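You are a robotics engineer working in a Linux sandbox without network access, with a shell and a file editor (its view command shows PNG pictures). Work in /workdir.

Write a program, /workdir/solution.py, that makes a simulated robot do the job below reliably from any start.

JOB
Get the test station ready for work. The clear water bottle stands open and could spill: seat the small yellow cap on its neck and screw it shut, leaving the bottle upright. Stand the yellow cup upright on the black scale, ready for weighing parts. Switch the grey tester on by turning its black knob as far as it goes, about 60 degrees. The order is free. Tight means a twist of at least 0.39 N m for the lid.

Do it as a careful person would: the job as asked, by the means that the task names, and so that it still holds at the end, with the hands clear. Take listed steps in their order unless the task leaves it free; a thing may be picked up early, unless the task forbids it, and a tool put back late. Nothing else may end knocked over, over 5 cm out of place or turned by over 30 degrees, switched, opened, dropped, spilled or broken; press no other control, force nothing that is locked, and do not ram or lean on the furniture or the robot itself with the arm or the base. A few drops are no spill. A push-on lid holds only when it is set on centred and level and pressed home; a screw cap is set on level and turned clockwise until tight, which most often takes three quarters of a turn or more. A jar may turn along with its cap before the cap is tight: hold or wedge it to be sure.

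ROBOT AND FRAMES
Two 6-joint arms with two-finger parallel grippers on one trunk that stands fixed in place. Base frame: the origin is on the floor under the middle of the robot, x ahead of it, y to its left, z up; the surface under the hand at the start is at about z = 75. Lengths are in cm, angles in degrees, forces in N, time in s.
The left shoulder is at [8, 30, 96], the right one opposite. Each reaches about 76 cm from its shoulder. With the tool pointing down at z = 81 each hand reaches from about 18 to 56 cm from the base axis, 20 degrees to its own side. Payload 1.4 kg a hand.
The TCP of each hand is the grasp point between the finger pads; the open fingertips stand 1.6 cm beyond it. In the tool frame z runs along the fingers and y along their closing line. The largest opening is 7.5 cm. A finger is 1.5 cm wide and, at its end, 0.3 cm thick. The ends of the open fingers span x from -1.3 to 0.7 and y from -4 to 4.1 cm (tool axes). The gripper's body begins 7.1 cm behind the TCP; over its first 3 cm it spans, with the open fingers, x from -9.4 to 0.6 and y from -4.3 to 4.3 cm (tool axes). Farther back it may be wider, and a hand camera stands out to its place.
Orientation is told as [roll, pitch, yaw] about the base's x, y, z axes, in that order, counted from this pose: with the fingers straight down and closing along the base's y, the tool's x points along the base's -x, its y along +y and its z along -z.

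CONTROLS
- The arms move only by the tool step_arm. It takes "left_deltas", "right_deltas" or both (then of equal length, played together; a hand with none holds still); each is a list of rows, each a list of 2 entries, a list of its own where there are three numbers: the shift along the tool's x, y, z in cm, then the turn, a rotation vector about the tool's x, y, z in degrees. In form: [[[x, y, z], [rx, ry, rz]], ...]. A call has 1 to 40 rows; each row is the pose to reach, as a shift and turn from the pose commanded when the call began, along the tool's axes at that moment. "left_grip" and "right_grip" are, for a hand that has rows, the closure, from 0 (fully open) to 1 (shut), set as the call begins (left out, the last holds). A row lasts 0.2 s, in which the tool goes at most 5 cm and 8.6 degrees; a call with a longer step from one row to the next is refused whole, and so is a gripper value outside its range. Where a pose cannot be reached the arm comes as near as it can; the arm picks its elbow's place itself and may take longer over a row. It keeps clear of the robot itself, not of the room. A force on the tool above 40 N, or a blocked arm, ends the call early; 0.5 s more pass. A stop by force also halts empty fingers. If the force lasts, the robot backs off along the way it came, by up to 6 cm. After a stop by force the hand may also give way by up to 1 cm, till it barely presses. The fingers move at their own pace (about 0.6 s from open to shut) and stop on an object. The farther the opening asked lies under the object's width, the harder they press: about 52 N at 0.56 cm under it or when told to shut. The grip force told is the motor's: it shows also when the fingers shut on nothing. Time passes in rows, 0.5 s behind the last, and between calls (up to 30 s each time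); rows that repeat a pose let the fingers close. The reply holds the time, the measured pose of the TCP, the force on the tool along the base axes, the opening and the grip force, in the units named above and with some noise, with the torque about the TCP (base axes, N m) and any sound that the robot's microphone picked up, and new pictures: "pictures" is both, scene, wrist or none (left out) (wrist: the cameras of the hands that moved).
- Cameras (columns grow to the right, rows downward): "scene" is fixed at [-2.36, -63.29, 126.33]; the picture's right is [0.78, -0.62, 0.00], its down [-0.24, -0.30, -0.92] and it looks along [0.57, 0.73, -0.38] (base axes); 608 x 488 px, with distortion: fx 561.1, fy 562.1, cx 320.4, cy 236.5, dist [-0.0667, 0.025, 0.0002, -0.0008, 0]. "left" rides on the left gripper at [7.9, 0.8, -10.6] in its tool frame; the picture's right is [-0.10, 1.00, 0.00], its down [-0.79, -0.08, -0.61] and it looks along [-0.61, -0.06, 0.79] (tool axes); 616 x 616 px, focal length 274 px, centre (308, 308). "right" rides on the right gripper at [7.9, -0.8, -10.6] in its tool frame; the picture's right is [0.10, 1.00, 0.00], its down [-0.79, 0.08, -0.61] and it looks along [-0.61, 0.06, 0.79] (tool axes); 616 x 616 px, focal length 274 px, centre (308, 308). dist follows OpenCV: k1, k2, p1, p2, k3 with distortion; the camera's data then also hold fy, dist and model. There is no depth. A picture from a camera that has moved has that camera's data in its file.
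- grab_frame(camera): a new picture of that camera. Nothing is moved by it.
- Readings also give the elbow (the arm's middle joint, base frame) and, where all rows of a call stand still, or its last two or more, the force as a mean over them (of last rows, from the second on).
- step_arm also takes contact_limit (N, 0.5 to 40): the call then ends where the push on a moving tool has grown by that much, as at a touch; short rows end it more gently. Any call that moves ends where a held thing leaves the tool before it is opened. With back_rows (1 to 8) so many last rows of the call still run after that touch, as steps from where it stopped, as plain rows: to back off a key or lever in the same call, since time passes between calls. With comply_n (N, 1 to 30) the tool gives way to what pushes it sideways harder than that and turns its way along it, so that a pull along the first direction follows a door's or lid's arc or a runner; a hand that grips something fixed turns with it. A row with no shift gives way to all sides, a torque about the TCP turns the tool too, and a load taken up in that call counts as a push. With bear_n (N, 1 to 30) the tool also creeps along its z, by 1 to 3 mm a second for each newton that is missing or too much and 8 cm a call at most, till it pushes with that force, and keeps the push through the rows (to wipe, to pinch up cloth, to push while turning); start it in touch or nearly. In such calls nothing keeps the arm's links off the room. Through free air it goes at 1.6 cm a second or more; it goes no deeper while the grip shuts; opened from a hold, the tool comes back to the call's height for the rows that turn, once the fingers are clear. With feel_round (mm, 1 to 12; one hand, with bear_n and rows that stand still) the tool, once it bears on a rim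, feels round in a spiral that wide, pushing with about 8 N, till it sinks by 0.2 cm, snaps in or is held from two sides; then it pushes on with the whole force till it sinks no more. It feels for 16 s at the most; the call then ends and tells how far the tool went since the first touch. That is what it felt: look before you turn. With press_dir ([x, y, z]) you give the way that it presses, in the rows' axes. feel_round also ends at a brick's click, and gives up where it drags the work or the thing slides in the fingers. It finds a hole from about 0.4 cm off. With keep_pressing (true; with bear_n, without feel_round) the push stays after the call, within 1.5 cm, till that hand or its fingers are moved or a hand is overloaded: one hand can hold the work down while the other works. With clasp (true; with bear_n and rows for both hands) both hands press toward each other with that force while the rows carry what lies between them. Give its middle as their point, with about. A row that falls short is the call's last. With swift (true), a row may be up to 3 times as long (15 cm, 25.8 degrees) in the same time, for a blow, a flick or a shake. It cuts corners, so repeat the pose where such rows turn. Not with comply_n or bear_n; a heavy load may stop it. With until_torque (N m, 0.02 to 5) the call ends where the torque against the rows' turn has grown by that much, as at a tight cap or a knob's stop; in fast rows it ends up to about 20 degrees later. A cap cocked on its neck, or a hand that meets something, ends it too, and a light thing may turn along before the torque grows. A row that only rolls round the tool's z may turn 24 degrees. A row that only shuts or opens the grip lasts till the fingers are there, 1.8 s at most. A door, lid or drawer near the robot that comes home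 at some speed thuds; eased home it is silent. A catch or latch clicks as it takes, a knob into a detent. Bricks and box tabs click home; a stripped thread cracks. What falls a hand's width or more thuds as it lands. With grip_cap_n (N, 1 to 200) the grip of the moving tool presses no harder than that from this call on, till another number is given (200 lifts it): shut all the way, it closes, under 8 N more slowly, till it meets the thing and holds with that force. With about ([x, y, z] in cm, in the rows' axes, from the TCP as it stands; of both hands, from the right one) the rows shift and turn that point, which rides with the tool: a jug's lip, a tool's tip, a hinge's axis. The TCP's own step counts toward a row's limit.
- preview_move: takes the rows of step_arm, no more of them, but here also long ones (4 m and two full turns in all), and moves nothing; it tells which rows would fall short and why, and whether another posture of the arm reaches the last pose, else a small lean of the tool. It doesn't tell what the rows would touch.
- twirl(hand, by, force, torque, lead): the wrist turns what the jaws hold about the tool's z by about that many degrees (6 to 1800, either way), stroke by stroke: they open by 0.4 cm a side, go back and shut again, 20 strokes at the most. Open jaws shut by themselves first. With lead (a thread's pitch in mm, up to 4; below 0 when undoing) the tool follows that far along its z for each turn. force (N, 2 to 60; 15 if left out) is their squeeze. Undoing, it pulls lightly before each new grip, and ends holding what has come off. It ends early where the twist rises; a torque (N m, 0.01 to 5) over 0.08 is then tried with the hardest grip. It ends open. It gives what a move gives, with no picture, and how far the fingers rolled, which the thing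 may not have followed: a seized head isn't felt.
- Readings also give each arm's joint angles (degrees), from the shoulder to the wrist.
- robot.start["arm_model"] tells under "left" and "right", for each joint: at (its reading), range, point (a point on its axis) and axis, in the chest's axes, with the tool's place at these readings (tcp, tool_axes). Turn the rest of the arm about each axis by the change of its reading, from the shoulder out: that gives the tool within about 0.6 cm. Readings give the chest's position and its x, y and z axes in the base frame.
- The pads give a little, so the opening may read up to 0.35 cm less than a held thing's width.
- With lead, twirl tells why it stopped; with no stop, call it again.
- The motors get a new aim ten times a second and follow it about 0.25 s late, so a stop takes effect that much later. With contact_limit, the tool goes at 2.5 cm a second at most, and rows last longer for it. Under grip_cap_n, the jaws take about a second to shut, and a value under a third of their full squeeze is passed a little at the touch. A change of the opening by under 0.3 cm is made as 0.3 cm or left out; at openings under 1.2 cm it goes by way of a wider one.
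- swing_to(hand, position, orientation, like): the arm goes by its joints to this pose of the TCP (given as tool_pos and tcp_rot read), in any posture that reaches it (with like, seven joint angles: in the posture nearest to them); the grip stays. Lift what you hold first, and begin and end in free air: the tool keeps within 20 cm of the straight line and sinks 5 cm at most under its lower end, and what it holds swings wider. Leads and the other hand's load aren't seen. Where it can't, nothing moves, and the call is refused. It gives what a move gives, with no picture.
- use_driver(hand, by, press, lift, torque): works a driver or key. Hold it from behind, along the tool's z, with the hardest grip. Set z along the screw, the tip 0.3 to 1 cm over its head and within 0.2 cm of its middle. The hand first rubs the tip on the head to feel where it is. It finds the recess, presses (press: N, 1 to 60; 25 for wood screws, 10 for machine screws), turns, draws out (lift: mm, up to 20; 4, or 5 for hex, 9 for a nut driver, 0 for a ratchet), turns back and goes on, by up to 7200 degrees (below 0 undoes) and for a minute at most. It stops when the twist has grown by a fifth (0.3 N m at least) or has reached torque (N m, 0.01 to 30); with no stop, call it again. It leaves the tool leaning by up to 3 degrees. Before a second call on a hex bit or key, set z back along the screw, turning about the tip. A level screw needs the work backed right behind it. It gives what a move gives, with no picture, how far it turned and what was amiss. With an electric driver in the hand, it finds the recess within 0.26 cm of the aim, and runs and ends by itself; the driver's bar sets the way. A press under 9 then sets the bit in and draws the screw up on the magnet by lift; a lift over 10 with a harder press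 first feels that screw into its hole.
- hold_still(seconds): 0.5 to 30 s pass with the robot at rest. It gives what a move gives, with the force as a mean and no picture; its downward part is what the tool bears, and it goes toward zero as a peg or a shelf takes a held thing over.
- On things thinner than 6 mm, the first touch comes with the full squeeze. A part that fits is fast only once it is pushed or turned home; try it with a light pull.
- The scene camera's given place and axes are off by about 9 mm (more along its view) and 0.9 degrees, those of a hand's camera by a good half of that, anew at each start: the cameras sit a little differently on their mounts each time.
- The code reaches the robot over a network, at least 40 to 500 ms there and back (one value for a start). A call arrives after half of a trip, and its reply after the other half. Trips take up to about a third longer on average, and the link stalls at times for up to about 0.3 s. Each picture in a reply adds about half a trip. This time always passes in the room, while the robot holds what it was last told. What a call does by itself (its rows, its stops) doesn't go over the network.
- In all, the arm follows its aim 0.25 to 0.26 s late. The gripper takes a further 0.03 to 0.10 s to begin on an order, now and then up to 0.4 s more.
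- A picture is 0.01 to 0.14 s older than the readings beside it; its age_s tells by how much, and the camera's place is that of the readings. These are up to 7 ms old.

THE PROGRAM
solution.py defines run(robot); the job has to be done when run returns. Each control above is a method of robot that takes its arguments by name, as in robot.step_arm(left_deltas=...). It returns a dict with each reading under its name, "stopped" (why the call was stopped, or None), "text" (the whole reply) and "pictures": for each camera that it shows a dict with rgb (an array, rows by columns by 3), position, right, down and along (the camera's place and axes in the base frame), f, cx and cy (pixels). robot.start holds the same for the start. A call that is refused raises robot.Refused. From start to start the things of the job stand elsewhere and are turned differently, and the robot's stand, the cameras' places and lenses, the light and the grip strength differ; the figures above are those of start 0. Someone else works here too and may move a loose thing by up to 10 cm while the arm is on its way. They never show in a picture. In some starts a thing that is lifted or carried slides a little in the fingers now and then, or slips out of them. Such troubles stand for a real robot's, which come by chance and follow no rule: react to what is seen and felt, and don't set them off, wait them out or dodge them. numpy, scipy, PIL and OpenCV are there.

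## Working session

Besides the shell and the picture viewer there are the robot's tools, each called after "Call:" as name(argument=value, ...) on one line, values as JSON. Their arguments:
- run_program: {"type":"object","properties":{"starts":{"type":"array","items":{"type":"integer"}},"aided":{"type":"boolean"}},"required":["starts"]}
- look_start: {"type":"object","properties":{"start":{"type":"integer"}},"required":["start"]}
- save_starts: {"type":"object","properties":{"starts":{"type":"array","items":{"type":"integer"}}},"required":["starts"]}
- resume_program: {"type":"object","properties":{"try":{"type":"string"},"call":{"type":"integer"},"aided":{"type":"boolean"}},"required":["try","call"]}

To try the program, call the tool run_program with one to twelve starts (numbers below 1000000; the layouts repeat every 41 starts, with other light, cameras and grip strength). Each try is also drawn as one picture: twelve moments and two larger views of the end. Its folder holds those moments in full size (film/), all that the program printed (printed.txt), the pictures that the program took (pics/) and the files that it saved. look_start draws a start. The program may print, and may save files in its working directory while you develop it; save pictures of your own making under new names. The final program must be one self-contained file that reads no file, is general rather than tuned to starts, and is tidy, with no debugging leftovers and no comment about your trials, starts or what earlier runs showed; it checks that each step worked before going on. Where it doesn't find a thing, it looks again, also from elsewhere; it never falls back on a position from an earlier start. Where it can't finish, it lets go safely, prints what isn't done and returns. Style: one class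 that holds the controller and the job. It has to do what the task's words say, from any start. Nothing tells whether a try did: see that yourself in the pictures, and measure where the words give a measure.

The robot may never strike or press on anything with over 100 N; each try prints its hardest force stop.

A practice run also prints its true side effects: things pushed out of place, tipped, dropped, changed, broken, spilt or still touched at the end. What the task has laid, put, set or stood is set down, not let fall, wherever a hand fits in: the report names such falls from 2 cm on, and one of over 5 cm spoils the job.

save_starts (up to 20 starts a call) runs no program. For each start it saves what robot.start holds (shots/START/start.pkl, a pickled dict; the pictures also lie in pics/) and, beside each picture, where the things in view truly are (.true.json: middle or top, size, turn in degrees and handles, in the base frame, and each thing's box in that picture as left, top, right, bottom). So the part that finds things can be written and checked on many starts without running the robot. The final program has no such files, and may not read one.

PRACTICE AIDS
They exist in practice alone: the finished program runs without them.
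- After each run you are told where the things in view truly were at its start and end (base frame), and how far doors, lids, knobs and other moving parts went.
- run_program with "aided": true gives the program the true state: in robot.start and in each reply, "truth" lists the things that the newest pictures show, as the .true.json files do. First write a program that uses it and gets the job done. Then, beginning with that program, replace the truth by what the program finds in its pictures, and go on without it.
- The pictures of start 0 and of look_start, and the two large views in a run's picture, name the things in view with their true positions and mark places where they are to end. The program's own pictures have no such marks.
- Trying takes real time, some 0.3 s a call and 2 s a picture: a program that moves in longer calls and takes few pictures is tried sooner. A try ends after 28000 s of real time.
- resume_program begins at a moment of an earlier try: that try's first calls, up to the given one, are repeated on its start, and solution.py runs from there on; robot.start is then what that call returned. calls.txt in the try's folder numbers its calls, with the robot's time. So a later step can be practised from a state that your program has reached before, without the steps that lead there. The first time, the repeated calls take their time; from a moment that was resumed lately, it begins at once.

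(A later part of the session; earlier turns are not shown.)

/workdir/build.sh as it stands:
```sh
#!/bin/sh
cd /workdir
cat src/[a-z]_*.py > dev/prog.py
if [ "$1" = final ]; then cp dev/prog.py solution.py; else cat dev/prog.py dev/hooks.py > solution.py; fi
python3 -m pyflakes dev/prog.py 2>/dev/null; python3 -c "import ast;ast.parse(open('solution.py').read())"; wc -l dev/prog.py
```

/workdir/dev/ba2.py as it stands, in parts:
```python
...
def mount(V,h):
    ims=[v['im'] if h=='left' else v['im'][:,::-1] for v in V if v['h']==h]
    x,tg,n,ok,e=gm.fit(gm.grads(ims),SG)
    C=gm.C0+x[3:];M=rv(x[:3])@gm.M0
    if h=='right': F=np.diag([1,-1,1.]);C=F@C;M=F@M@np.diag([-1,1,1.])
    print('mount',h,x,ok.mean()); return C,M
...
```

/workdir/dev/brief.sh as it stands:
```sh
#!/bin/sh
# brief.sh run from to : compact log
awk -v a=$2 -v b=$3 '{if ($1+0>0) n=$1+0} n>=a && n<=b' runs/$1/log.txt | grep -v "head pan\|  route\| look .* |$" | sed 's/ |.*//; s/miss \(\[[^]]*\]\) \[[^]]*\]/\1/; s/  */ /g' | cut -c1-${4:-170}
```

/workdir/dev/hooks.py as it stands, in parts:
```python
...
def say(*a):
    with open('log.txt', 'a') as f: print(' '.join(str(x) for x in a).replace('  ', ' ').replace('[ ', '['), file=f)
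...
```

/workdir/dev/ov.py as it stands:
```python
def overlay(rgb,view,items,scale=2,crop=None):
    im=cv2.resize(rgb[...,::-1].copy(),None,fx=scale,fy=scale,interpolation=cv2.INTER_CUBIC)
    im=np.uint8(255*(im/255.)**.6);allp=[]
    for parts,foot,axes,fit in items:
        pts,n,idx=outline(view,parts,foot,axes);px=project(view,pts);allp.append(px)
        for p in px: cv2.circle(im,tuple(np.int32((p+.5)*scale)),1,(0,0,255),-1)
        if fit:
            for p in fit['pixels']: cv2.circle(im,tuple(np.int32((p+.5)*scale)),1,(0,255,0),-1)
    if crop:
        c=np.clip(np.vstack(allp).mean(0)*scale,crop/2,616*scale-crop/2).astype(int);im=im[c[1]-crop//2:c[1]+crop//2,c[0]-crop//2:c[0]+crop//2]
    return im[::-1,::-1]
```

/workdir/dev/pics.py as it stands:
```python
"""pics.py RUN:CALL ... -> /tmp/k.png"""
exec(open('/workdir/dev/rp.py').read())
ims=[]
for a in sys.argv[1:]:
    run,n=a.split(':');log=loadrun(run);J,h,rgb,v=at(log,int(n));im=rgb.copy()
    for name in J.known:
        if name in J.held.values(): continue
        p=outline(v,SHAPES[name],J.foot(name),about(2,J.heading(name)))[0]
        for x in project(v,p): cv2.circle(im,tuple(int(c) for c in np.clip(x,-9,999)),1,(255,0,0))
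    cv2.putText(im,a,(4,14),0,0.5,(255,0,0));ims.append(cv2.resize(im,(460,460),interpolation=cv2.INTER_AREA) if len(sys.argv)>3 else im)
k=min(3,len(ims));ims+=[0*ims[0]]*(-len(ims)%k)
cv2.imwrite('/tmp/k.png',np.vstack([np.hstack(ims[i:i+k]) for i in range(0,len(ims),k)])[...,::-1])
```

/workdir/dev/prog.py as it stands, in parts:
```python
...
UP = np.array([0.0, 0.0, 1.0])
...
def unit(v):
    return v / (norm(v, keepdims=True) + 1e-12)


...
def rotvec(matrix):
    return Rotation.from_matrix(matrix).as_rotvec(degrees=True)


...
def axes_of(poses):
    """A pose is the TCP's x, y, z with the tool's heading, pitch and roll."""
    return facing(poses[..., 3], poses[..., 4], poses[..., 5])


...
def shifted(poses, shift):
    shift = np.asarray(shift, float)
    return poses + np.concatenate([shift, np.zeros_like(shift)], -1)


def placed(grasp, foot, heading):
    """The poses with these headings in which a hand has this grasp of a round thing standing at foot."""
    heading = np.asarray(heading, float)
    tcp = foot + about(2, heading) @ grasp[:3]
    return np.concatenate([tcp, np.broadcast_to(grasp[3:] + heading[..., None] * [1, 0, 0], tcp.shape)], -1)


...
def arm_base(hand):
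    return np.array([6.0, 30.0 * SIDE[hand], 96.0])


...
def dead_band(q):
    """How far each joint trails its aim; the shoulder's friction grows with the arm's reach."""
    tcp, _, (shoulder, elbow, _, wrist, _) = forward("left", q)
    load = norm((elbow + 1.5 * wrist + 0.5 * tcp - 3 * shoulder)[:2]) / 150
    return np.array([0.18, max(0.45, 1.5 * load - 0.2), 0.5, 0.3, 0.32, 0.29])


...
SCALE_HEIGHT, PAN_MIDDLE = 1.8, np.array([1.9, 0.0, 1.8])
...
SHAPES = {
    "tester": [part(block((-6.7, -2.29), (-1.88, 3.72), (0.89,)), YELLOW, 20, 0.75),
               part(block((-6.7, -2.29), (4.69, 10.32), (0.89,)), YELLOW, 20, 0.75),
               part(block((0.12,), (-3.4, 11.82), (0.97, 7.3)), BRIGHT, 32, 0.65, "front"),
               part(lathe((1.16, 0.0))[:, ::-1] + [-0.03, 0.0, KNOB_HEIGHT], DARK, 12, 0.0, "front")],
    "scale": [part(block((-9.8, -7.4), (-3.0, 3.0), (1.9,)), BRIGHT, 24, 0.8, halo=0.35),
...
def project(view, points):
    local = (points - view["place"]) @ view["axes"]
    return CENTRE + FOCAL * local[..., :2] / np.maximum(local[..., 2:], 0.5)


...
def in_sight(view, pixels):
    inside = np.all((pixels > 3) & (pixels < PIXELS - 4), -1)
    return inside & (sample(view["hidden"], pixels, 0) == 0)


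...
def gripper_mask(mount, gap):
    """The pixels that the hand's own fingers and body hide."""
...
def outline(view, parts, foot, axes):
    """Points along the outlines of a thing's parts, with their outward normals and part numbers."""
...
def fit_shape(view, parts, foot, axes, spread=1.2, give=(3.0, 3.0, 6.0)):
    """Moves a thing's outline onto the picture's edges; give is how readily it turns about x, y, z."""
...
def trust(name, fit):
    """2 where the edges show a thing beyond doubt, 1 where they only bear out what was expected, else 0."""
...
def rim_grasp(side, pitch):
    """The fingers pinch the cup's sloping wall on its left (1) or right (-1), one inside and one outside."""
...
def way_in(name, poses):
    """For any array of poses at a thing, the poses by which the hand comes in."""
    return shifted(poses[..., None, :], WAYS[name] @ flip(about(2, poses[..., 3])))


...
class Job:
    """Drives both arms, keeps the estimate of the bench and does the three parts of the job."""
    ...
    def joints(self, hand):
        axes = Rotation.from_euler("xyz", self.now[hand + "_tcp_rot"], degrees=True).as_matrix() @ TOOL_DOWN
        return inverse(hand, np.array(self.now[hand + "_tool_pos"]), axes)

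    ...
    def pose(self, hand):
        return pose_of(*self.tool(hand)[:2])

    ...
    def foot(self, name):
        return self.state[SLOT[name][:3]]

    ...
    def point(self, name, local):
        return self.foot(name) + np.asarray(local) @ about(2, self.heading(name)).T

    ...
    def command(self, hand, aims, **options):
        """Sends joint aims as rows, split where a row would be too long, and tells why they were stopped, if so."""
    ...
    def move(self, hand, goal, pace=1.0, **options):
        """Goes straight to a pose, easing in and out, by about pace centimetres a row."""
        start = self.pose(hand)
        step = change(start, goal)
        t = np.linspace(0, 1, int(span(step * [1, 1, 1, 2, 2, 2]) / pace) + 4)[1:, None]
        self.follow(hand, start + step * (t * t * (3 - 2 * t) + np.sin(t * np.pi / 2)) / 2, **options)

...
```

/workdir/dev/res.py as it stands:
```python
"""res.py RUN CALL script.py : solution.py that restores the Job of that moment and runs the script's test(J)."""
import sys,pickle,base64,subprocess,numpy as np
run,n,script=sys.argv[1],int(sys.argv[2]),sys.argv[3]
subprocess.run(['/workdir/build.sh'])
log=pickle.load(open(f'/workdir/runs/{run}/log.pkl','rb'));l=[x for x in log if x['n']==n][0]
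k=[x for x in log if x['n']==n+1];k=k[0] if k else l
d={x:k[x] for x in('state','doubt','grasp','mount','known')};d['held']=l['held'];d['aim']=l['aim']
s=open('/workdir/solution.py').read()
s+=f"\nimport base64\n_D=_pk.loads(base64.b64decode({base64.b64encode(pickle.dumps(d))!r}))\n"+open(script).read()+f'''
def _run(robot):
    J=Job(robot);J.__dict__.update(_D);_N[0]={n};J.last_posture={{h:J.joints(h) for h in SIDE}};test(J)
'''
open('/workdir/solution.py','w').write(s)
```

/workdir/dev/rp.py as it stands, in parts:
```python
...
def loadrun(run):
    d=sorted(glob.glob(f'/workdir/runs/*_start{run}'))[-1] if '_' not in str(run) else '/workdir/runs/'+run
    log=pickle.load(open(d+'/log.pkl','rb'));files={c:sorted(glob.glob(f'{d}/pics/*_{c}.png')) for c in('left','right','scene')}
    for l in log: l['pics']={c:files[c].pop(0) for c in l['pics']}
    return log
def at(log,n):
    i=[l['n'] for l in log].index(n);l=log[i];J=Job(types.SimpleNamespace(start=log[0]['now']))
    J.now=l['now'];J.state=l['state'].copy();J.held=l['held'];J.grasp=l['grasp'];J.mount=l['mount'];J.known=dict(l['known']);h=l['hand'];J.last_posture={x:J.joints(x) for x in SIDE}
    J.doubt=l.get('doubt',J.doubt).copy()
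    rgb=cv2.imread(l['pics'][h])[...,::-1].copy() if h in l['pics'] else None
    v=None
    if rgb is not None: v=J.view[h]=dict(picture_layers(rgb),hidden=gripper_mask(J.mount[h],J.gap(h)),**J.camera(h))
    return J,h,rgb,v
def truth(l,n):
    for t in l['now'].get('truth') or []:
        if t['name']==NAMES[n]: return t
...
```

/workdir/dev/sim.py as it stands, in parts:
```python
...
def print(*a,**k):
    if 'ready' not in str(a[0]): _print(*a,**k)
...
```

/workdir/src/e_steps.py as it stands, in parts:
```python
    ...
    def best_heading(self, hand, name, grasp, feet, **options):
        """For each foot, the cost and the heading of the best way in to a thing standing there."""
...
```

```bash
cd /workdir; cat > dev/jt.py <<'E'
exec(open('/workdir/dev/rp.py').read())
log=loadrun(sys.argv[1])
for l in log:
    if int(sys.argv[2])<=l['n']<=int(sys.argv[3]):
        J,h,_,_=at(log,l['n']);h=sys.argv[4] if len(sys.argv)>4 else h;q=J.joints(h)
        print(l['n'],h[0],q.round(1),'lead',(l['aim'][h]-q).round(1),'db',dead_band(q)[1].round(2),'F',np.round(l['now'][h+'_ft_force']).astype(int),'z',J.pose(h)[2].round(1))
E
python3 dev/jt.py 031_start272 72 81; python3 dev/jt.py 031_start272 113 121;  python3 dev/jt.py 031_start272 205 219 left; dev/brief.sh 031_start272 195 208; python3 dev/pics.py 031_start279:41 031_start272:79 031_start272:122
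```

```text
72 l [-26.8  60.   53.8  34.   49.9 -51.2] lead [ 0.2  0.9 -0.7  0.8 -0.6 -0.2] db 1.09 F [-8  4  0] z 84.8
73 l [-24.   71.   35.8  45.2  48.5 -53.1] lead [ 0.2  0.7 -2.3  1.  -0.3 -0.4] db 1.14 F [ 2  0 -1] z 82.6
74 l [-24.   71.1  35.6  45.4  48.5 -53.1] lead [ 0.2  0.6 -2.1  0.9 -0.3 -0.3] db 1.14 F [-7  4 -1] z 82.6
75 l [-22.9  77.7  29.3  42.2  48.  -51.6] lead [ 0.2 -0.4  0.5  0.  -0.2 -0.1] db 1.18 F [ 6 -5  0] z 79.5
76 l [-23.2  75.6  29.5  43.3  49.  -51.7] lead [-0.2  0.5 -0.9  0.6  0.6 -0. ] db 1.17 F [-9  5  1] z 81.5
77 l [-22.4  77.   31.6  43.7  45.7 -52.3] lead [ 0.2 -0.3 -1.1  0.8 -0.4 -0.3] db 1.16 F [-1 -1  0] z 78.4
78 l [-23.1  75.9  30.1  42.1  49.2 -52. ] lead [-0.3 -0.5  0.1 -0.2  0.5  0.1] db 1.18 F [ 2 -1 -1] z 81.0
79 l [-23.1  75.9  30.1  42.1  49.2 -52. ] lead [-0.3 -0.5  0.1 -0.2  0.5  0.1] db 1.18 F [ 1  0 -1] z 81.0
80 l [-23.3  80.3  28.7  39.8  51.9 -53.1] lead [0. 0. 0. 0. 0. 0.] db 1.18 F [11 -5 -2] z 78.0
81 l [-23.   75.9  28.1  44.7  47.7 -51.6] lead [ 0.1 -0.8  1.9 -1.9  1.2 -0.3] db 1.17 F [ 8 -5 -1] z 81.6
113 l [-13.5  22.9  75.7  33.2  21.9 -24.3] lead [-1.4 -1.9  3.6 -3.1  3.3 -0.3] db 0.77 F [ 6 -1  2] z 102.2
114 l [-13.2  24.2  74.8  35.6  21.8 -24.1] lead [-0.7 -0.5  3.1 -2.3  2.2 -0.5] db 0.78 F [-6  1 -2] z 101.2
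115 l [-13.5  24.5  73.6  35.9  22.2 -24.3] lead [-1.3 -0.8  3.4 -2.9  2.8 -0.6] db 0.78 F [0 0 0] z 101.7
116 l [-13.7  25.1  72.9  37.1  22.9 -24.4] lead [-1.1 -0.5  3.  -2.1  2.4 -0.8] db 0.79 F [-1  1 -1] z 101.4
117 l [-13.7  25.1  72.9  37.2  22.9 -24.4] lead [-1.  -0.5  3.  -2.1  2.4 -0.8] db 0.79 F [-3  1  0] z 101.4
118 l [-14.1  21.9  83.5  25.3  23.9 -24.1] lead [-1.3 -1.8  3.7 -3.4  2.8 -0.2] db 0.76 F [ 8 -2  3] z 99.9
119 l [-13.5  22.3  83.8  26.5  22.2 -24.3] lead [-0.8 -0.2  2.7 -2.2  2.  -0.7] db 0.76 F [-6  0 -1] z 99.0
120 l [-13.9  22.5  83.5  26.2  23.2 -24.5] lead [-1.3 -0.5  2.9 -3.3  2.9 -0.5] db 0.76 F [-5  2 -1] z 99.1
121 l [-14.2  22.5  83.4  25.9  23.9 -24.4] lead [-1.2 -0.5  2.8 -3.   2.9 -0.5] db 0.76 F [-5  3 -2] z 99.3
205 l [-8.9 21.8 91.7 14.8  4.9 -6. ] lead [-1.1  0.1  2.1 -2.1  2.5 -0.2] db 0.76 F [-6  2 -2] z 96.4
206 l [-9.2 21.8 91.7 14.9  5.7 -6. ] lead [-0.9  0.1  2.1 -2.3  2.2 -0.2] db 0.76 F [-6  1 -2] z 96.4
207 l [-9.1 22.  91.4 15.2  5.7 -5.9] lead [-1.  -0.1  2.4 -2.6  2.2 -0.3] db 0.76 F [-7  2 -1] z 96.3
208 l [-9.1 22.1 91.2 15.4  5.7 -5.9] lead [-1.  -0.1  2.6 -2.8  2.2 -0.3] db 0.76 F [-4  1  1] z 96.3
209 l [  2.3  44.9  52.3  57.9 -44.7  57.5] lead [ 0.7 -1.6  5.4 -3.4  1.2  2.7] db 0.94 F [-10  -6   0] z 96.2
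210 l [  2.6  51.8  36.5  69.9 -47.1  65.7] lead [ 0.7 -2.7 10.5 -4.9  1.8  2.3] db 0.98 F [-11  -7   0] z 97.7
211 l [  2.7  51.9  38.7  69.9 -47.   65.5] lead [ 0.6 -6.1 10.8 -7.4  2.4  1.8] db 0.98 F [14 -1  5] z 96.5
212 l [  2.7  51.8  38.8  69.8 -47.   65.5] lead [ 0.6 -6.  10.7 -7.3  2.4  1.8] db 0.98 F [12 -2  2] z 96.5
213 l [  3.6  51.7  39.1  69.7 -47.1  68.7] lead [-0.3 -5.9 10.4 -7.2  2.5 -1.4] db 0.98 F [9 2 2] z 96.5
215 l [  3.7  57.4  23.7  72.4 -50.3  68.7] lead [0. 0. 0. 0. 0. 0.] db 1.02 F [-10  -4   0] z 99.6
216 l [  3.4  61.9  28.2  72.1 -52.2  67.5] lead [ 0.2 -4.5 -4.5  0.4  1.9  1.2] db 1.05 F [12  2  2] z 93.6
217 l [  3.4  61.2  28.9  71.3 -52.3  67.4] lead [ 0.3 -3.8 -5.2  1.2  2.   1.3] db 1.05 F [11  2  2] z 94.0
218 l [  3.4  61.5  28.3  71.7 -52.4  67.5] lead [ 0.3 -4.1 -4.6  0.8  2.   1.2] db 1.05 F [9 2 2] z 94.0
219 l [  1.5  49.8  33.7  69.2 -55.   54.9] lead [-0.2 -5.3  0.5 -0.7  1.5  1. ] db 0.96 F [-14  -1  -6] z 102.4
195 357s go l [58. 23.1 96.2 -3.8 45.3 -0.9] [-0.27 -0.04 -0.12] F [-2 1 0] Tz -0.02 -0.02 gap 4.54 
196 358s grip l 2.6 -> 3.07 29.9
197 360s grip l 0.0 -> 3.07 49.6
198 364s go l [58.9 24.1 96. -69. 47.5 -2.5] [0.42 0.24 0.64] F [-14 -4 0] Tz 0.63 -0.46 gap 3.07 
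199 365s go l [59.2 24.2 96. -73.5 47.9 -2.7] [0.57 0.27 0.67] F [-12 -4 0] Tz 0.75 -0.58 gap 3.07 
199 turn_cap 0.0s False 
200 366s grip l 4.5 -> 4.45 0.0
201 369s go l [58.5 23.3 96.2 -4.3 47. -1.5] [0.2 0.15 -0.05] F [-2 1 -1] Tz -0.09 -0.09 gap 4.45 
202 look l neck[0.87 0.06]
 true cap [58.9, 23.4, 96.1] -80.0 2 
 true bottle [58.7, 23.2, 85.7] 80.0 2 
203 372s go l [58.9 23.1 96.9 -4.6 48. -1.9] [0.05 -0.19 0.67] F [1 0 0] Tz -0.02 -0.12 gap 4.45 
204 373s go l [58.8 23.1 96.5 -4.5 46.8 -1.3] [0.02 -0.17 0.2 ] F [-5 1 0] Tz 0.02 -0.05 gap 4.45 
205 374s go l [58.7 23.1 96.4 -4.1 46.5 -1.3] [-0.06 -0.15 0.14] F [-6 2 -2] Tz -0.04 -0.06 gap 4.45 
206 375s go l [58.7 23.2 96.4 -3.2 46.5 -0.5] [-0.06 -0.12 0.1 ] F [-6 1 -2] Tz -0.05 -0.08 gap 4.45 
207 376s grip l 2.6 -> 3.07 30.0
208 377s grip l 0.0 -> 3.04 49.8
```

View /tmp/k.png

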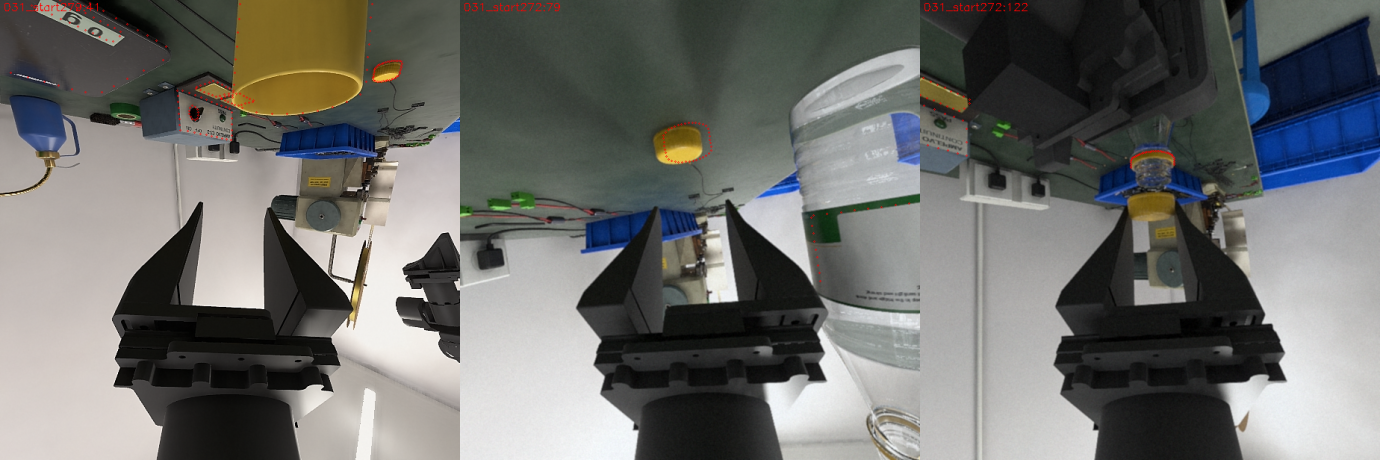

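```bash
cd /workdir; cat > /tmp/s.py <<'E'
def test(J):
    h='left'
    J.move(h, shifted(J.pose(h),[-1.5,-1,5]),0.8)
    def rd(): return np.array(J.now['left_joint angles'])[[1,3]]
    for n in (2,5,10):
        for d in (2,-2,1,-1,3,-3,0.5,0.5,0.5,-0.5,-0.5,-0.5):
            a=J.aim[h].copy();b=a+[0,d,0,0,0,0];q0=J.joints(h)
            J.command(h,np.linspace(a,b,n+1)[1:]);q=J.joints(h)
            say(n,d,'moved',(q-q0)[1:4].round(2),'lead',(J.aim[h]-q)[1:4].round(2),rd(),np.round(J.now['left_ft_force']))
E
python3 dev/res.py 031_start272 74 /tmp/s.py
```

```text
1426 dev/prog.py
```

Call:
resume_program(try="031_start272", call=74)

```text
start 272: the program ran to its end; ended at 224 s after 37 calls; force stops 0; side effects: none; picture: runs/032_start272/film.png
truly, at the start (base frame, cm): plastic cup middle [39.6, -16.0, 80.0], turned 170.0 degrees; bench scale pan top [66.3, -26.7, 76.8], turned -135.0 degrees; tester power knob middle [77.7, -10.1, 79.0], turned to 0.0 degrees (shut 0.0, open 60.0); water bottle middle [58.5, 23.3, 85.6], turned 79.0 degrees; batch card middle [37.5, -36.1, 75.1], turned -131.0 degrees; test switch lever middle [46.0, -24.7, 75.3], turned to -0.0 degrees (shut 0.0, open 16.0); test switch middle [47.0, -23.7, 75.3], turned -135.0 degrees; rubber stamp middle [47.4, -43.1, 78.9], turned -125.0 degrees; marker pen middle [53.0, -36.1, 75.9], turned -50.0 degrees; bench scale tare button middle [55.1, -23.3, 76.9], slid to -0.0 (shut 0.0, open 0.2); ink pad middle [28.8, -46.1, 75.8], turned -135.0 degrees; sponge middle [41.7, -53.0, 76.6]; switch wire middle [56.4, -12.9, 75.1]; switch wire middle [57.8, -14.2, 75.1]; bench scale middle [65.1, -25.5, 75.9], turned -135.0 degrees; lid middle [66.5, 17.0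, 75.6], turned -135.0 degrees
truly, at the end (base frame, cm): plastic cup middle [67.1, -26.6, 81.8], turned 157.0 degrees; bench scale pan top [66.3, -26.7, 76.8], turned -135.0 degrees; tester power knob middle [77.7, -10.1, 79.0], turned to 60.0 degrees (shut 0.0, open 60.0); water bottle middle [58.5, 23.3, 85.6], turned 79.0 degrees; lid middle [66.5, 17.0, 75.6], turned -135.0 degrees; plug block middle [81.6, 8.5, 75.7], turned -136.0 degrees; switch wire middle [78.5, 30.9, 75.1]; plug block middle [84.5, 6.4, 75.4], turned -131.0 degrees; black wire middle [87.4, 13.2, 75.3]; red wire middle [88.8, 12.2, 75.3]; tenth switch lever middle [83.4, 32.3, 75.3], turned to -0.0 degrees (shut 0.0, open 16.0); ink pad middle [28.8, -46.1, 75.8], turned -135.0 degrees; first switch lever middle [79.3, 36.8, 75.3], turned to -0.0 degrees (shut 0.0, open 16.0); plug block middle [87.1, 3.1, 75.4], turned -136.0 degrees; batch card middle [37.5, -36.1, 75.1], turned -131.0 degrees; micro switch middle [84.4, 33.3, 75.4], turned -136.0 degrees
truly, parts that move: tester power knob turns from 0 (shut) to 60 (open) degrees: 0 at the start, 0 to 60 on the way, 60 at the end; test switch lever turns from 0 (shut) to 16 (open) degrees: -0 at the start, -0 to -0 on the way, -0 at the end; bench scale tare button slides from 0 (shut) to 2 (open) mm: -0 at the start, -0 to -0 on the way, -0 at the end; top bench pedestal drawer slides from 0 (shut) to 455 (open) mm: 0 at the start, 0 to 0 on the way, 0 at the end; tenth switch lever turns from 0 (shut) to 16 (open) degrees: -0 at the start, -0 to -0 on the way, -0 at the end; first switch lever turns from 0 (shut) to 16 (open) degrees: -0 at the start, -0 to -0 on the way, -0 at the end
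```

```bash
cd /workdir; cut -c1-110 runs/032_start272/log.txt
```

```text
75 162s go l [63.4 14.9 88.1 45.4 51.8 6.9] miss [0.12 -0.01 0.75] [-0.6 0.1 -1.1] F [-4 2 -2] Tz -0.05 -0.05 
2 2 moved [0.72 0.37 -0.66] lead [1.07 -1.07 1.09] [66.1 34.1] [8. -4. 1.]
2 -2 moved [-0.38 -0.61 0.76] lead [-0.54 -0.46 0.33] [65.6 33.6] [-5. 5. -3.]
2 1 moved [0.51 -2.34 1.02] lead [-0.06 1.89 -0.69] [66. 31.5] [-11.  8. -0.]
2 -1 moved [-0.17 1.62 -0.47] lead [-0.89 0.27 -0.22] [66. 32.8] [12. -7. 0.]
2 3 moved [1.54 -0.16 -0.22] lead [0.57 0.43 0.01] [67.4 32.9] [-10.  6. -2.]
2 -3 moved [-0.89 -1.1  1.26] lead [-1.54 1.53 -1.26] [66.8 31.1] [-2. 2. -1.]
2 0.5 moved [-0.16 1.31 -1.17] lead [-0.89 0.22 -0.09] [66.7 32.5] [-8. 6. -2.]
2 0.5 moved [-0.74 0.92 -0.46] lead [0.36 -0.7  0.37] [65.9 33.4] [-12.  6. -1.]
2 0.5 moved [0.62 -0.11 -0.22] lead [0.23 -0.59 0.6 ] [66.4 33.5] [-4. 3. 0.]
2 -0.5 moved [0.19 -0.13 -0.01] lead [-0.46 -0.46 0.6 ] [66.6 33.3] [11. -6. -1.]
2 -0.5 moved [-0.43 -1.1  0.84] lead [-0.53 0.65 -0.24] [66.2 32.2] [-1. 1. -0.]
2 -0.5 moved [-0.76 1.69 -0.82] lead [-0.26 -1.05 0.58] [65.5 33.8] [-5. 3. -3.]
5 2 moved [1.02 -0.87 0.35] lead [0.72 -0.18 0.23] [66.6 32.7] [-3. 1. 1.]
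5 -2 moved [-0.07 -0.83 1.13] lead [-1.21 0.66 -0.9 ] [66.3 32.3] [11. -8. -0.]
5 1 moved [-0.3 -0.55 -0.31] lead [0.09 1.21 -0.59] [66.2 31.5] [-12.  8. -1.]
5 -1 moved [0.43 0.42 0.04] lead [-1.34 0.78 -0.63] [66.5 32.2] [-6. 4. -1.]
5 3 moved [1.31 0.41 -0.29] lead [0.35 0.37 -0.34] [67.7 32.7] [-11.  7. -2.]
5 -3 moved [-1.37 -0.55 0.63] lead [-1.27 0.92 -0.97] [66.4 32. ] [-9. 5. -3.]
5 0.5 moved [-0.02 1.18 -0.94] lead [-0.76 -0.26 -0.03] [66.5 32.9] [7. -3. -1.]
5 0.5 moved [0.4  0.15 -0.09] lead [-0.66 -0.4  0.06] [66.8 33.4] [8. -5. -0.]
5 0.5 moved [-0.45 -0.66 0.34] lead [0.29 0.26 -0.29] [66.3 32.7] [-13.  8. -0.]
5 -0.5 moved [0.61 -0.4  0.06] lead [-0.82 0.66 -0.35] [67. 32.4] [8. -5. -0.]
5 -0.5 moved [-0.05 -0.24 0.14] lead [-1.26 0.9 -0.49] [66.9 31.9] [8. -3. -0.]
5 -0.5 moved [-1.08 -0.36 -0.01] lead [-0.68 1.27 -0.47] [66.1 31.2] [-5. 3. -2.]
10 2 moved [0.93 1.67 -0.48] lead [0.39 -0.4  0.01] [66.8 33.2] [-6. 5. -1.]
10 -2 moved [-0.14 -1.52 0.84] lead [-1.47 1.12 -0.83] [66.5 32. ] [-9. 6. -2.]
10 1 moved [-0.07 1.05 -0.71] lead [-0.4  0.07 -0.13] [66.6 32.8] [5. -2. 1.]
10 -1 moved [-0.73 -1.21 0.96] lead [-0.67 1.27 -1.09] [65.9 31.6] [-11.  6. -2.]
10 3 moved [1.9  2.13 -1.99] lead [0.43 -0.86 0.9 ] [67.7 33.7] [4. -2. 1.]
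10 -3 moved [-1.3 -2.52 2.1 ] lead [-1.27 1.67 -1.2 ] [66.6 30.9] [-3. 2. -2.]
10 0.5 moved [0.04 1.6 -1.12] lead [-0.81 0.07 -0.08] [66.7 32.5] [8. -5. -1.]
10 0.5 moved [-0.52 1.04 -0.97] lead [0.21 -0.97 0.89] [65.9 33.9] [-5. 4. -2.]
10 0.5 moved [0.38 -0.27 0.59] lead [0.34 -0.71 0.29] [66.4 33.6] [4. -3. 2.]
10 -0.5 moved [0.75 -3.5  1.9 ] lead [-0.91 2.79 -1.6 ] [67. 30.4] [-11.  7. -0.]
10 -0.5 moved [-0.07 1.07 -0.78] lead [-1.34 1.72 -0.82] [67. 31.1] [-4. 3. -1.]
10 -0.5 moved [-0.19 -0.26 0.52] lead [-1.65 1.98 -1.34] [66.7 31.3] [-5. 3. -2.]
cpu 1 calls 111
```

```bash
cd /workdir; ./build.sh; cat > /tmp/t.py <<'E'
exec(open('/workdir/dev/rp.py').read())
log=loadrun('031_start272');J,h,rgb,v=at(log,122)
for sp in (0.6,2.0):
    f=fit_shape(v,SHAPES['neck'],J.foot('neck'),np.eye(3),sp);print(f['support'],f['shown'],f['foot']-J.foot('neck'),trust('neck',f),rotvec(f['axes']))
px=project(v,J.foot('neck')+20.1*UP).astype(int);c=cv2.resize(rgb[px[1]-50:px[1]+70,px[0]-60:px[0]+60],None,fx=5,fy=5,interpolation=cv2.INTER_CUBIC)
for p in f['pixels']: cv2.circle(c,tuple(int(x) for x in (p-px+[60.5,50.5])*5),2,(255,0,0))
cv2.imwrite('/tmp/k.png',c[...,::-1])
J=Job(types.SimpleNamespace(start=log[0]['now']))
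for side in (1,-1):
  for pitch in (25,35,45,55,62,68,74):
    o=[]
    for p in way_in('cup',placed(rim_grasp(side,pitch),np.array([50.,-20,75]),0.0)):
        ax=axes_of(p);v={'place':p[:3]+ax@J.mount['right'][0],'axes':ax@J.mount['right'][1],'hidden':gripper_mask(J.mount['right'],4.5)}
        pts=outline(v,SHAPES['cup'],np.array([50.,-20,75]),np.eye(3))[0];o.append(in_sight(v,project(v,pts)).mean())
    print(side,pitch,np.array(o))
log=loadrun('031_start280');J,h,rgb,v=at(log,39);print(truth(log[0],'scale'),[t for t in log[0]['now']['truth'] if 'pan' in t['name']],[t for l in log for t in l['now'].get('truth',[]) if 'pan' in t['name']][0])
print(J.state[15:24],J.point('scale',PAN_MIDDLE))
for side,pitch in itertools.product((-1,1),(55,62,68,74,78)):
    g=rim_grasp(side,pitch);m=J.point('scale',PAN_MIDDLE);sp=m+np.outer(np.arange(0,6,.5),unit((arm_base('right')-m)*[1,1,0]))
    print(side,pitch,J.best_heading('right','cup',g,np.vstack([J.foot('cup'),sp]),other=())[0].round(0))
E
python3 /tmp/t.py
```

```text
1426 dev/prog.py
[1.] [1.] [2.55 0.69 0.01] 2 [ 1.6  -6.18  2.06]
[1.] [1.] [2.55 0.69 0.01] 2 [ 1.6  -6.18  2.06]
1 25 [1.   0.93 0.88]
1 35 [1.   0.97 0.92]
1 45 [0.75 0.95 0.92]
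1 55 [0.53 0.75 0.93]
1 62 [0.42 0.63 0.87]
1 68 [0.33 0.57 0.75]
1 74 [0.25 0.5  0.72]
-1 25 [1.   0.95 0.87]
-1 35 [1.   0.97 0.9 ]
-1 45 [0.8  1.   0.92]
-1 55 [0.58 0.78 0.92]
-1 62 [0.45 0.68 0.9 ]
-1 68 [0.37 0.62 0.85]
-1 74 [0.28 0.55 0.73]
None [{'name': 'bench scale pan', 'top': [80.8, -12.0, 76.8], 'size': [14.6, 14.0], 'yaw': -90.0}] {'name': 'bench scale pan', 'top': [80.8, -12.0, 76.8], 'size': [14.6, 14.0], 'yaw': -90.0}
[-0.4  -0.21 -0.19 -4.02  2.28 -2.6  -1.6  -0.32  0.12] [ 80.98 -11.98  76.79]
-1 55 [ 0. inf inf inf inf inf inf inf inf inf inf inf inf]
-1 62 [ 0. inf inf inf inf inf inf inf inf inf inf inf inf]
-1 68 [ 0. inf inf inf inf inf inf inf inf inf inf inf  1.]
-1 74 [ 0. inf inf inf inf inf inf inf inf  1.  0.  0.  0.]
-1 78 [ 0. inf inf inf inf inf inf  2.  0.  0.  0.  0.  0.]
1 55 [ 2. inf inf inf inf inf inf inf inf inf inf inf inf]
1 62 [ 2. inf inf inf inf inf inf inf inf inf inf inf inf]
1 68 [ 2. inf inf inf inf inf inf inf inf inf inf inf  1.]
1 74 [ 1. inf inf inf inf inf inf inf inf  1.  0.  0.  0.]
1 78 [ 1. inf inf inf inf inf inf  2.  0.  0.  0.  0.  0.]
```

View /tmp/k.png

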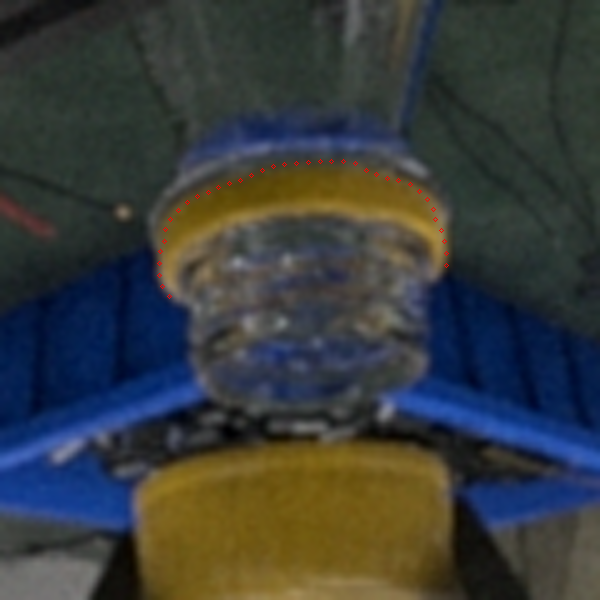

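```bash
cd /workdir && wc -l src/*.py && cat src/a_geom.py
```

```text
  183 src/a_geom.py
  324 src/b_see.py
  263 src/c_job.py
  302 src/d_move.py
  354 src/e_steps.py
 1426 total
"""Caps the water bottle, stands the cup on the scale and switches the tester on."""
import itertools

import cv2
import numpy as np
from scipy.ndimage import map_coordinates
from scipy.sparse.csgraph import dijkstra
from scipy.spatial.transform import Rotation

# Lengths are in cm, angles in degrees, forces in N.
SIDE = {"left": 1, "right": -1}
OTHER = {"left": "right", "right": "left"}
TABLE = 75.0
UP = np.array([0.0, 0.0, 1.0])

# An arm's joints in the order: base yaw, shoulder, elbow, wrist pitch, wrist yaw, roll.
UPPER_ARM, FOREARM, WRIST_LINK = 26.4, np.array([24.5, 0.0, 6.0]), 7.4
TCP_FROM_WRIST = np.array([4.4, 0.0, 16.63])
JOINT_LOW = np.array([-140.0, -80.0, 31.0, -85.0, -85.0, -114.0])
JOINT_HIGH = np.array([140.0, 112.0, 165.0, 85.0, 85.0, 114.0])
JOINT_SPARE = np.array([6.0, 5.0, 6.0, 2.0, 2.0, 3.0])  # what a move may take beyond the range that is planned with
STIFFNESS = np.array([1.4, 1.4, 1.4, 0.6, 0.6, 0.6])  # N m for each degree that a joint is held back
TOOL_DOWN = np.diag([-1.0, 1.0, -1.0])
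TOOL_ON_WRIST = np.array([[0.0, 0.0, 1.0], [0.0, 1.0, 0.0], [-1.0, 0.0, 0.0]])

# Spheres that fill the hand, as tool x, y, z and radius; a finger's y counts from its pad.
FINGER = np.array(
    [(x, r, z, r) for z, r, xs in (
        (1.25, 0.35, (0.3, -0.6)), (0.1, 0.4, (0.3, -0.8, -1.9)), (-1.5, 0.55, (0.15, -1.8, -3.6)),
        (-3.2, 0.9, (-0.2, -2.7, -5.2)), (-5.3, 1.3, (-0.6, -3.0, -5.5, -8.1))) for x in xs])
HAND_BODY = np.array(
    [(x, y, -8.2, 1.7) for x in (-1.0, -4.4, -7.8) for y in (-2.8, 0.0, 2.8)]
    + [(-4.4, 0.0, z, 3.2) for z in (-11.5, -15.0, -18.0)]
    + [(8.0, 0.8, -10.9, 1.6), (5.0, 0.5, -12.0, 1.1), (2.0, 0.2, -12.5, 1.1)])


def norm(v, **options):
    return np.linalg.norm(v, axis=-1, **options)


def unit(v):
    return v / (norm(v, keepdims=True) + 1e-12)


def wrap(angle):
    return (angle + 180.0) % 360.0 - 180.0


def bearing(v):
    return np.degrees(np.arctan2(v[..., 1], v[..., 0]))


def about(axis, angle):
    """Rotation matrices about the x, y or z axis (0, 1, 2) for any array of angles."""
    angle = np.radians(angle)
    i, j = (axis + 1) % 3, (axis + 2) % 3
    out = np.zeros(np.shape(angle) + (3, 3))
    out[..., axis, axis] = 1.0
    out[..., i, i] = out[..., j, j] = np.cos(angle)
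    out[..., j, i] = np.sin(angle)
    out[..., i, j] = -np.sin(angle)
    return out


def rotation(vector):
    return Rotation.from_rotvec(np.array(vector, float), degrees=True).as_matrix()


def rotvec(matrix):
    return Rotation.from_matrix(matrix).as_rotvec(degrees=True)


def flip(matrix):
    return np.swapaxes(matrix, -1, -2)


def facing(heading, pitch, roll=0.0):
    """The tool leaning by pitch from straight down toward heading, rolled about its own z."""
    return about(2, heading) @ about(1, -np.asarray(pitch, float)) @ TOOL_DOWN @ about(2, roll)


def axes_of(poses):
    """A pose is the TCP's x, y, z with the tool's heading, pitch and roll."""
    return facing(poses[..., 3], poses[..., 4], poses[..., 5])


def pose_of(tcp, axes):
    heading, pitch = bearing(axes[:, 2]), np.degrees(np.arccos(np.clip(-axes[2, 2], -1, 1)))
    return np.r_[tcp, heading, pitch, bearing(facing(heading, pitch).T @ axes[:, 0])]


def posed(point, angles, tool_point=(0.0, 0.0, 0.0)):
    """The poses with these headings, pitches and rolls that put a point of the tool on a point in the room."""
    angles = np.asarray(angles, float)
    axes = facing(angles[..., 0], angles[..., 1], angles[..., 2])
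    tcp = point - (axes @ np.asarray(tool_point)[..., None])[..., 0]
    return np.concatenate([tcp, np.broadcast_to(angles, tcp.shape)], -1)


def shifted(poses, shift):
    shift = np.asarray(shift, float)
    return poses + np.concatenate([shift, np.zeros_like(shift)], -1)


def placed(grasp, foot, heading):
    """The poses with these headings in which a hand has this grasp of a round thing standing at foot."""
    heading = np.asarray(heading, float)
    tcp = foot + about(2, heading) @ grasp[:3]
    return np.concatenate([tcp, np.broadcast_to(grasp[3:] + heading[..., None] * [1, 0, 0], tcp.shape)], -1)


def grasp_of(pose, foot):
    """A grasp is the hand's pose as seen from the thing's foot, with the heading taken out."""
    return np.r_[(pose[:3] - foot) @ about(2, pose[3]), 0.0, pose[4:]]


def change(start, goal):
    step = goal - start
    return np.concatenate([step[..., :3], wrap(step[..., 3:])], -1)


def span(step):
    """The length of a change of pose, with four degrees for a centimetre."""
    return norm(step * [1, 1, 1, 0.25, 0.25, 0.25])


def arm_base(hand):
    return np.array([6.0, 30.0 * SIDE[hand], 96.0])


def forward(hand, q):
    """The TCP, the tool's axes and the points of the arm for any array of joint angles."""
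    frame = about(2, q[..., 0])
    shoulder = arm_base(hand) + 2.0 * frame[..., 0]
    frame = frame @ about(1, q[..., 1])
    elbow = shoulder + UPPER_ARM * frame[..., 2]
    frame = frame @ about(1, q[..., 2] - 90.0)
    knuckle = elbow + frame @ FOREARM
    frame = frame @ about(1, q[..., 3])
    wrist = knuckle + WRIST_LINK * frame[..., 0]
    axes = frame @ about(2, q[..., 4]) @ about(0, q[..., 5]) @ TOOL_ON_WRIST
    return wrist + axes @ TCP_FROM_WRIST, axes, (shoulder, elbow, knuckle, wrist, wrist + 4.5 * frame[..., 2])


def inverse(hand, tcp, axes):
    """Joint angles for any array of poses; beyond its length the arm points there with too straight an elbow."""
    wrist = tcp - axes @ TCP_FROM_WRIST - arm_base(hand)
    yaw = bearing(wrist)
    local = about(2, -yaw) @ axes @ TOOL_ON_WRIST.T
    dip = np.arctan2(-local[..., 2, 0], local[..., 0, 0])
    out = norm(wrist[..., :2]) - 2.0 - WRIST_LINK * np.cos(dip)
    rise = wrist[..., 2] + WRIST_LINK * np.sin(dip)
    fore = norm(FOREARM)
    cos_bend = np.clip((out ** 2 + rise ** 2 - UPPER_ARM ** 2 - fore ** 2) / (2 * UPPER_ARM * fore), -1, 0.985)
    bend = np.arccos(cos_bend)
    shoulder = np.degrees(np.arctan2(out, rise) - np.arctan2(fore * np.sin(bend), UPPER_ARM + fore * cos_bend))
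    elbow = np.degrees(bend + np.arctan2(FOREARM[2], FOREARM[0]))
    return np.stack([yaw, shoulder, elbow, wrap(np.degrees(dip) - shoulder - elbow + 90.0),
                     np.degrees(np.arcsin(np.clip(local[..., 1, 0], -1, 1))),
                     np.degrees(np.arctan2(-local[..., 1, 2], local[..., 1, 1]))], -1)


def joint_slack(q):
    return np.minimum(q - JOINT_LOW, JOINT_HIGH - q).min(-1)


def dead_band(q):
    """How far each joint trails its aim; the shoulder's friction grows with the arm's reach."""
    tcp, _, (shoulder, elbow, _, wrist, _) = forward("left", q)
    load = norm((elbow + 1.5 * wrist + 0.5 * tcp - 3 * shoulder)[:2]) / 150
    return np.array([0.18, max(0.45, 1.5 * load - 0.2), 0.5, 0.3, 0.32, 0.29])


def box_distance(points, origin, heading, low, high):
    local = (points - origin) @ about(2, heading)
    beyond = np.maximum(np.array(low) - local, local - np.array(high))
    return norm(np.maximum(beyond, 0)) + np.minimum(beyond.max(-1), 0)


def post_distance(points, foot, radius, height):
    beyond = np.stack([norm(points[..., :2] - foot[:2]) - radius, points[..., 2] - foot[2] - height], -1)
    return norm(np.maximum(beyond, 0)) + np.minimum(beyond.max(-1), 0)
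```

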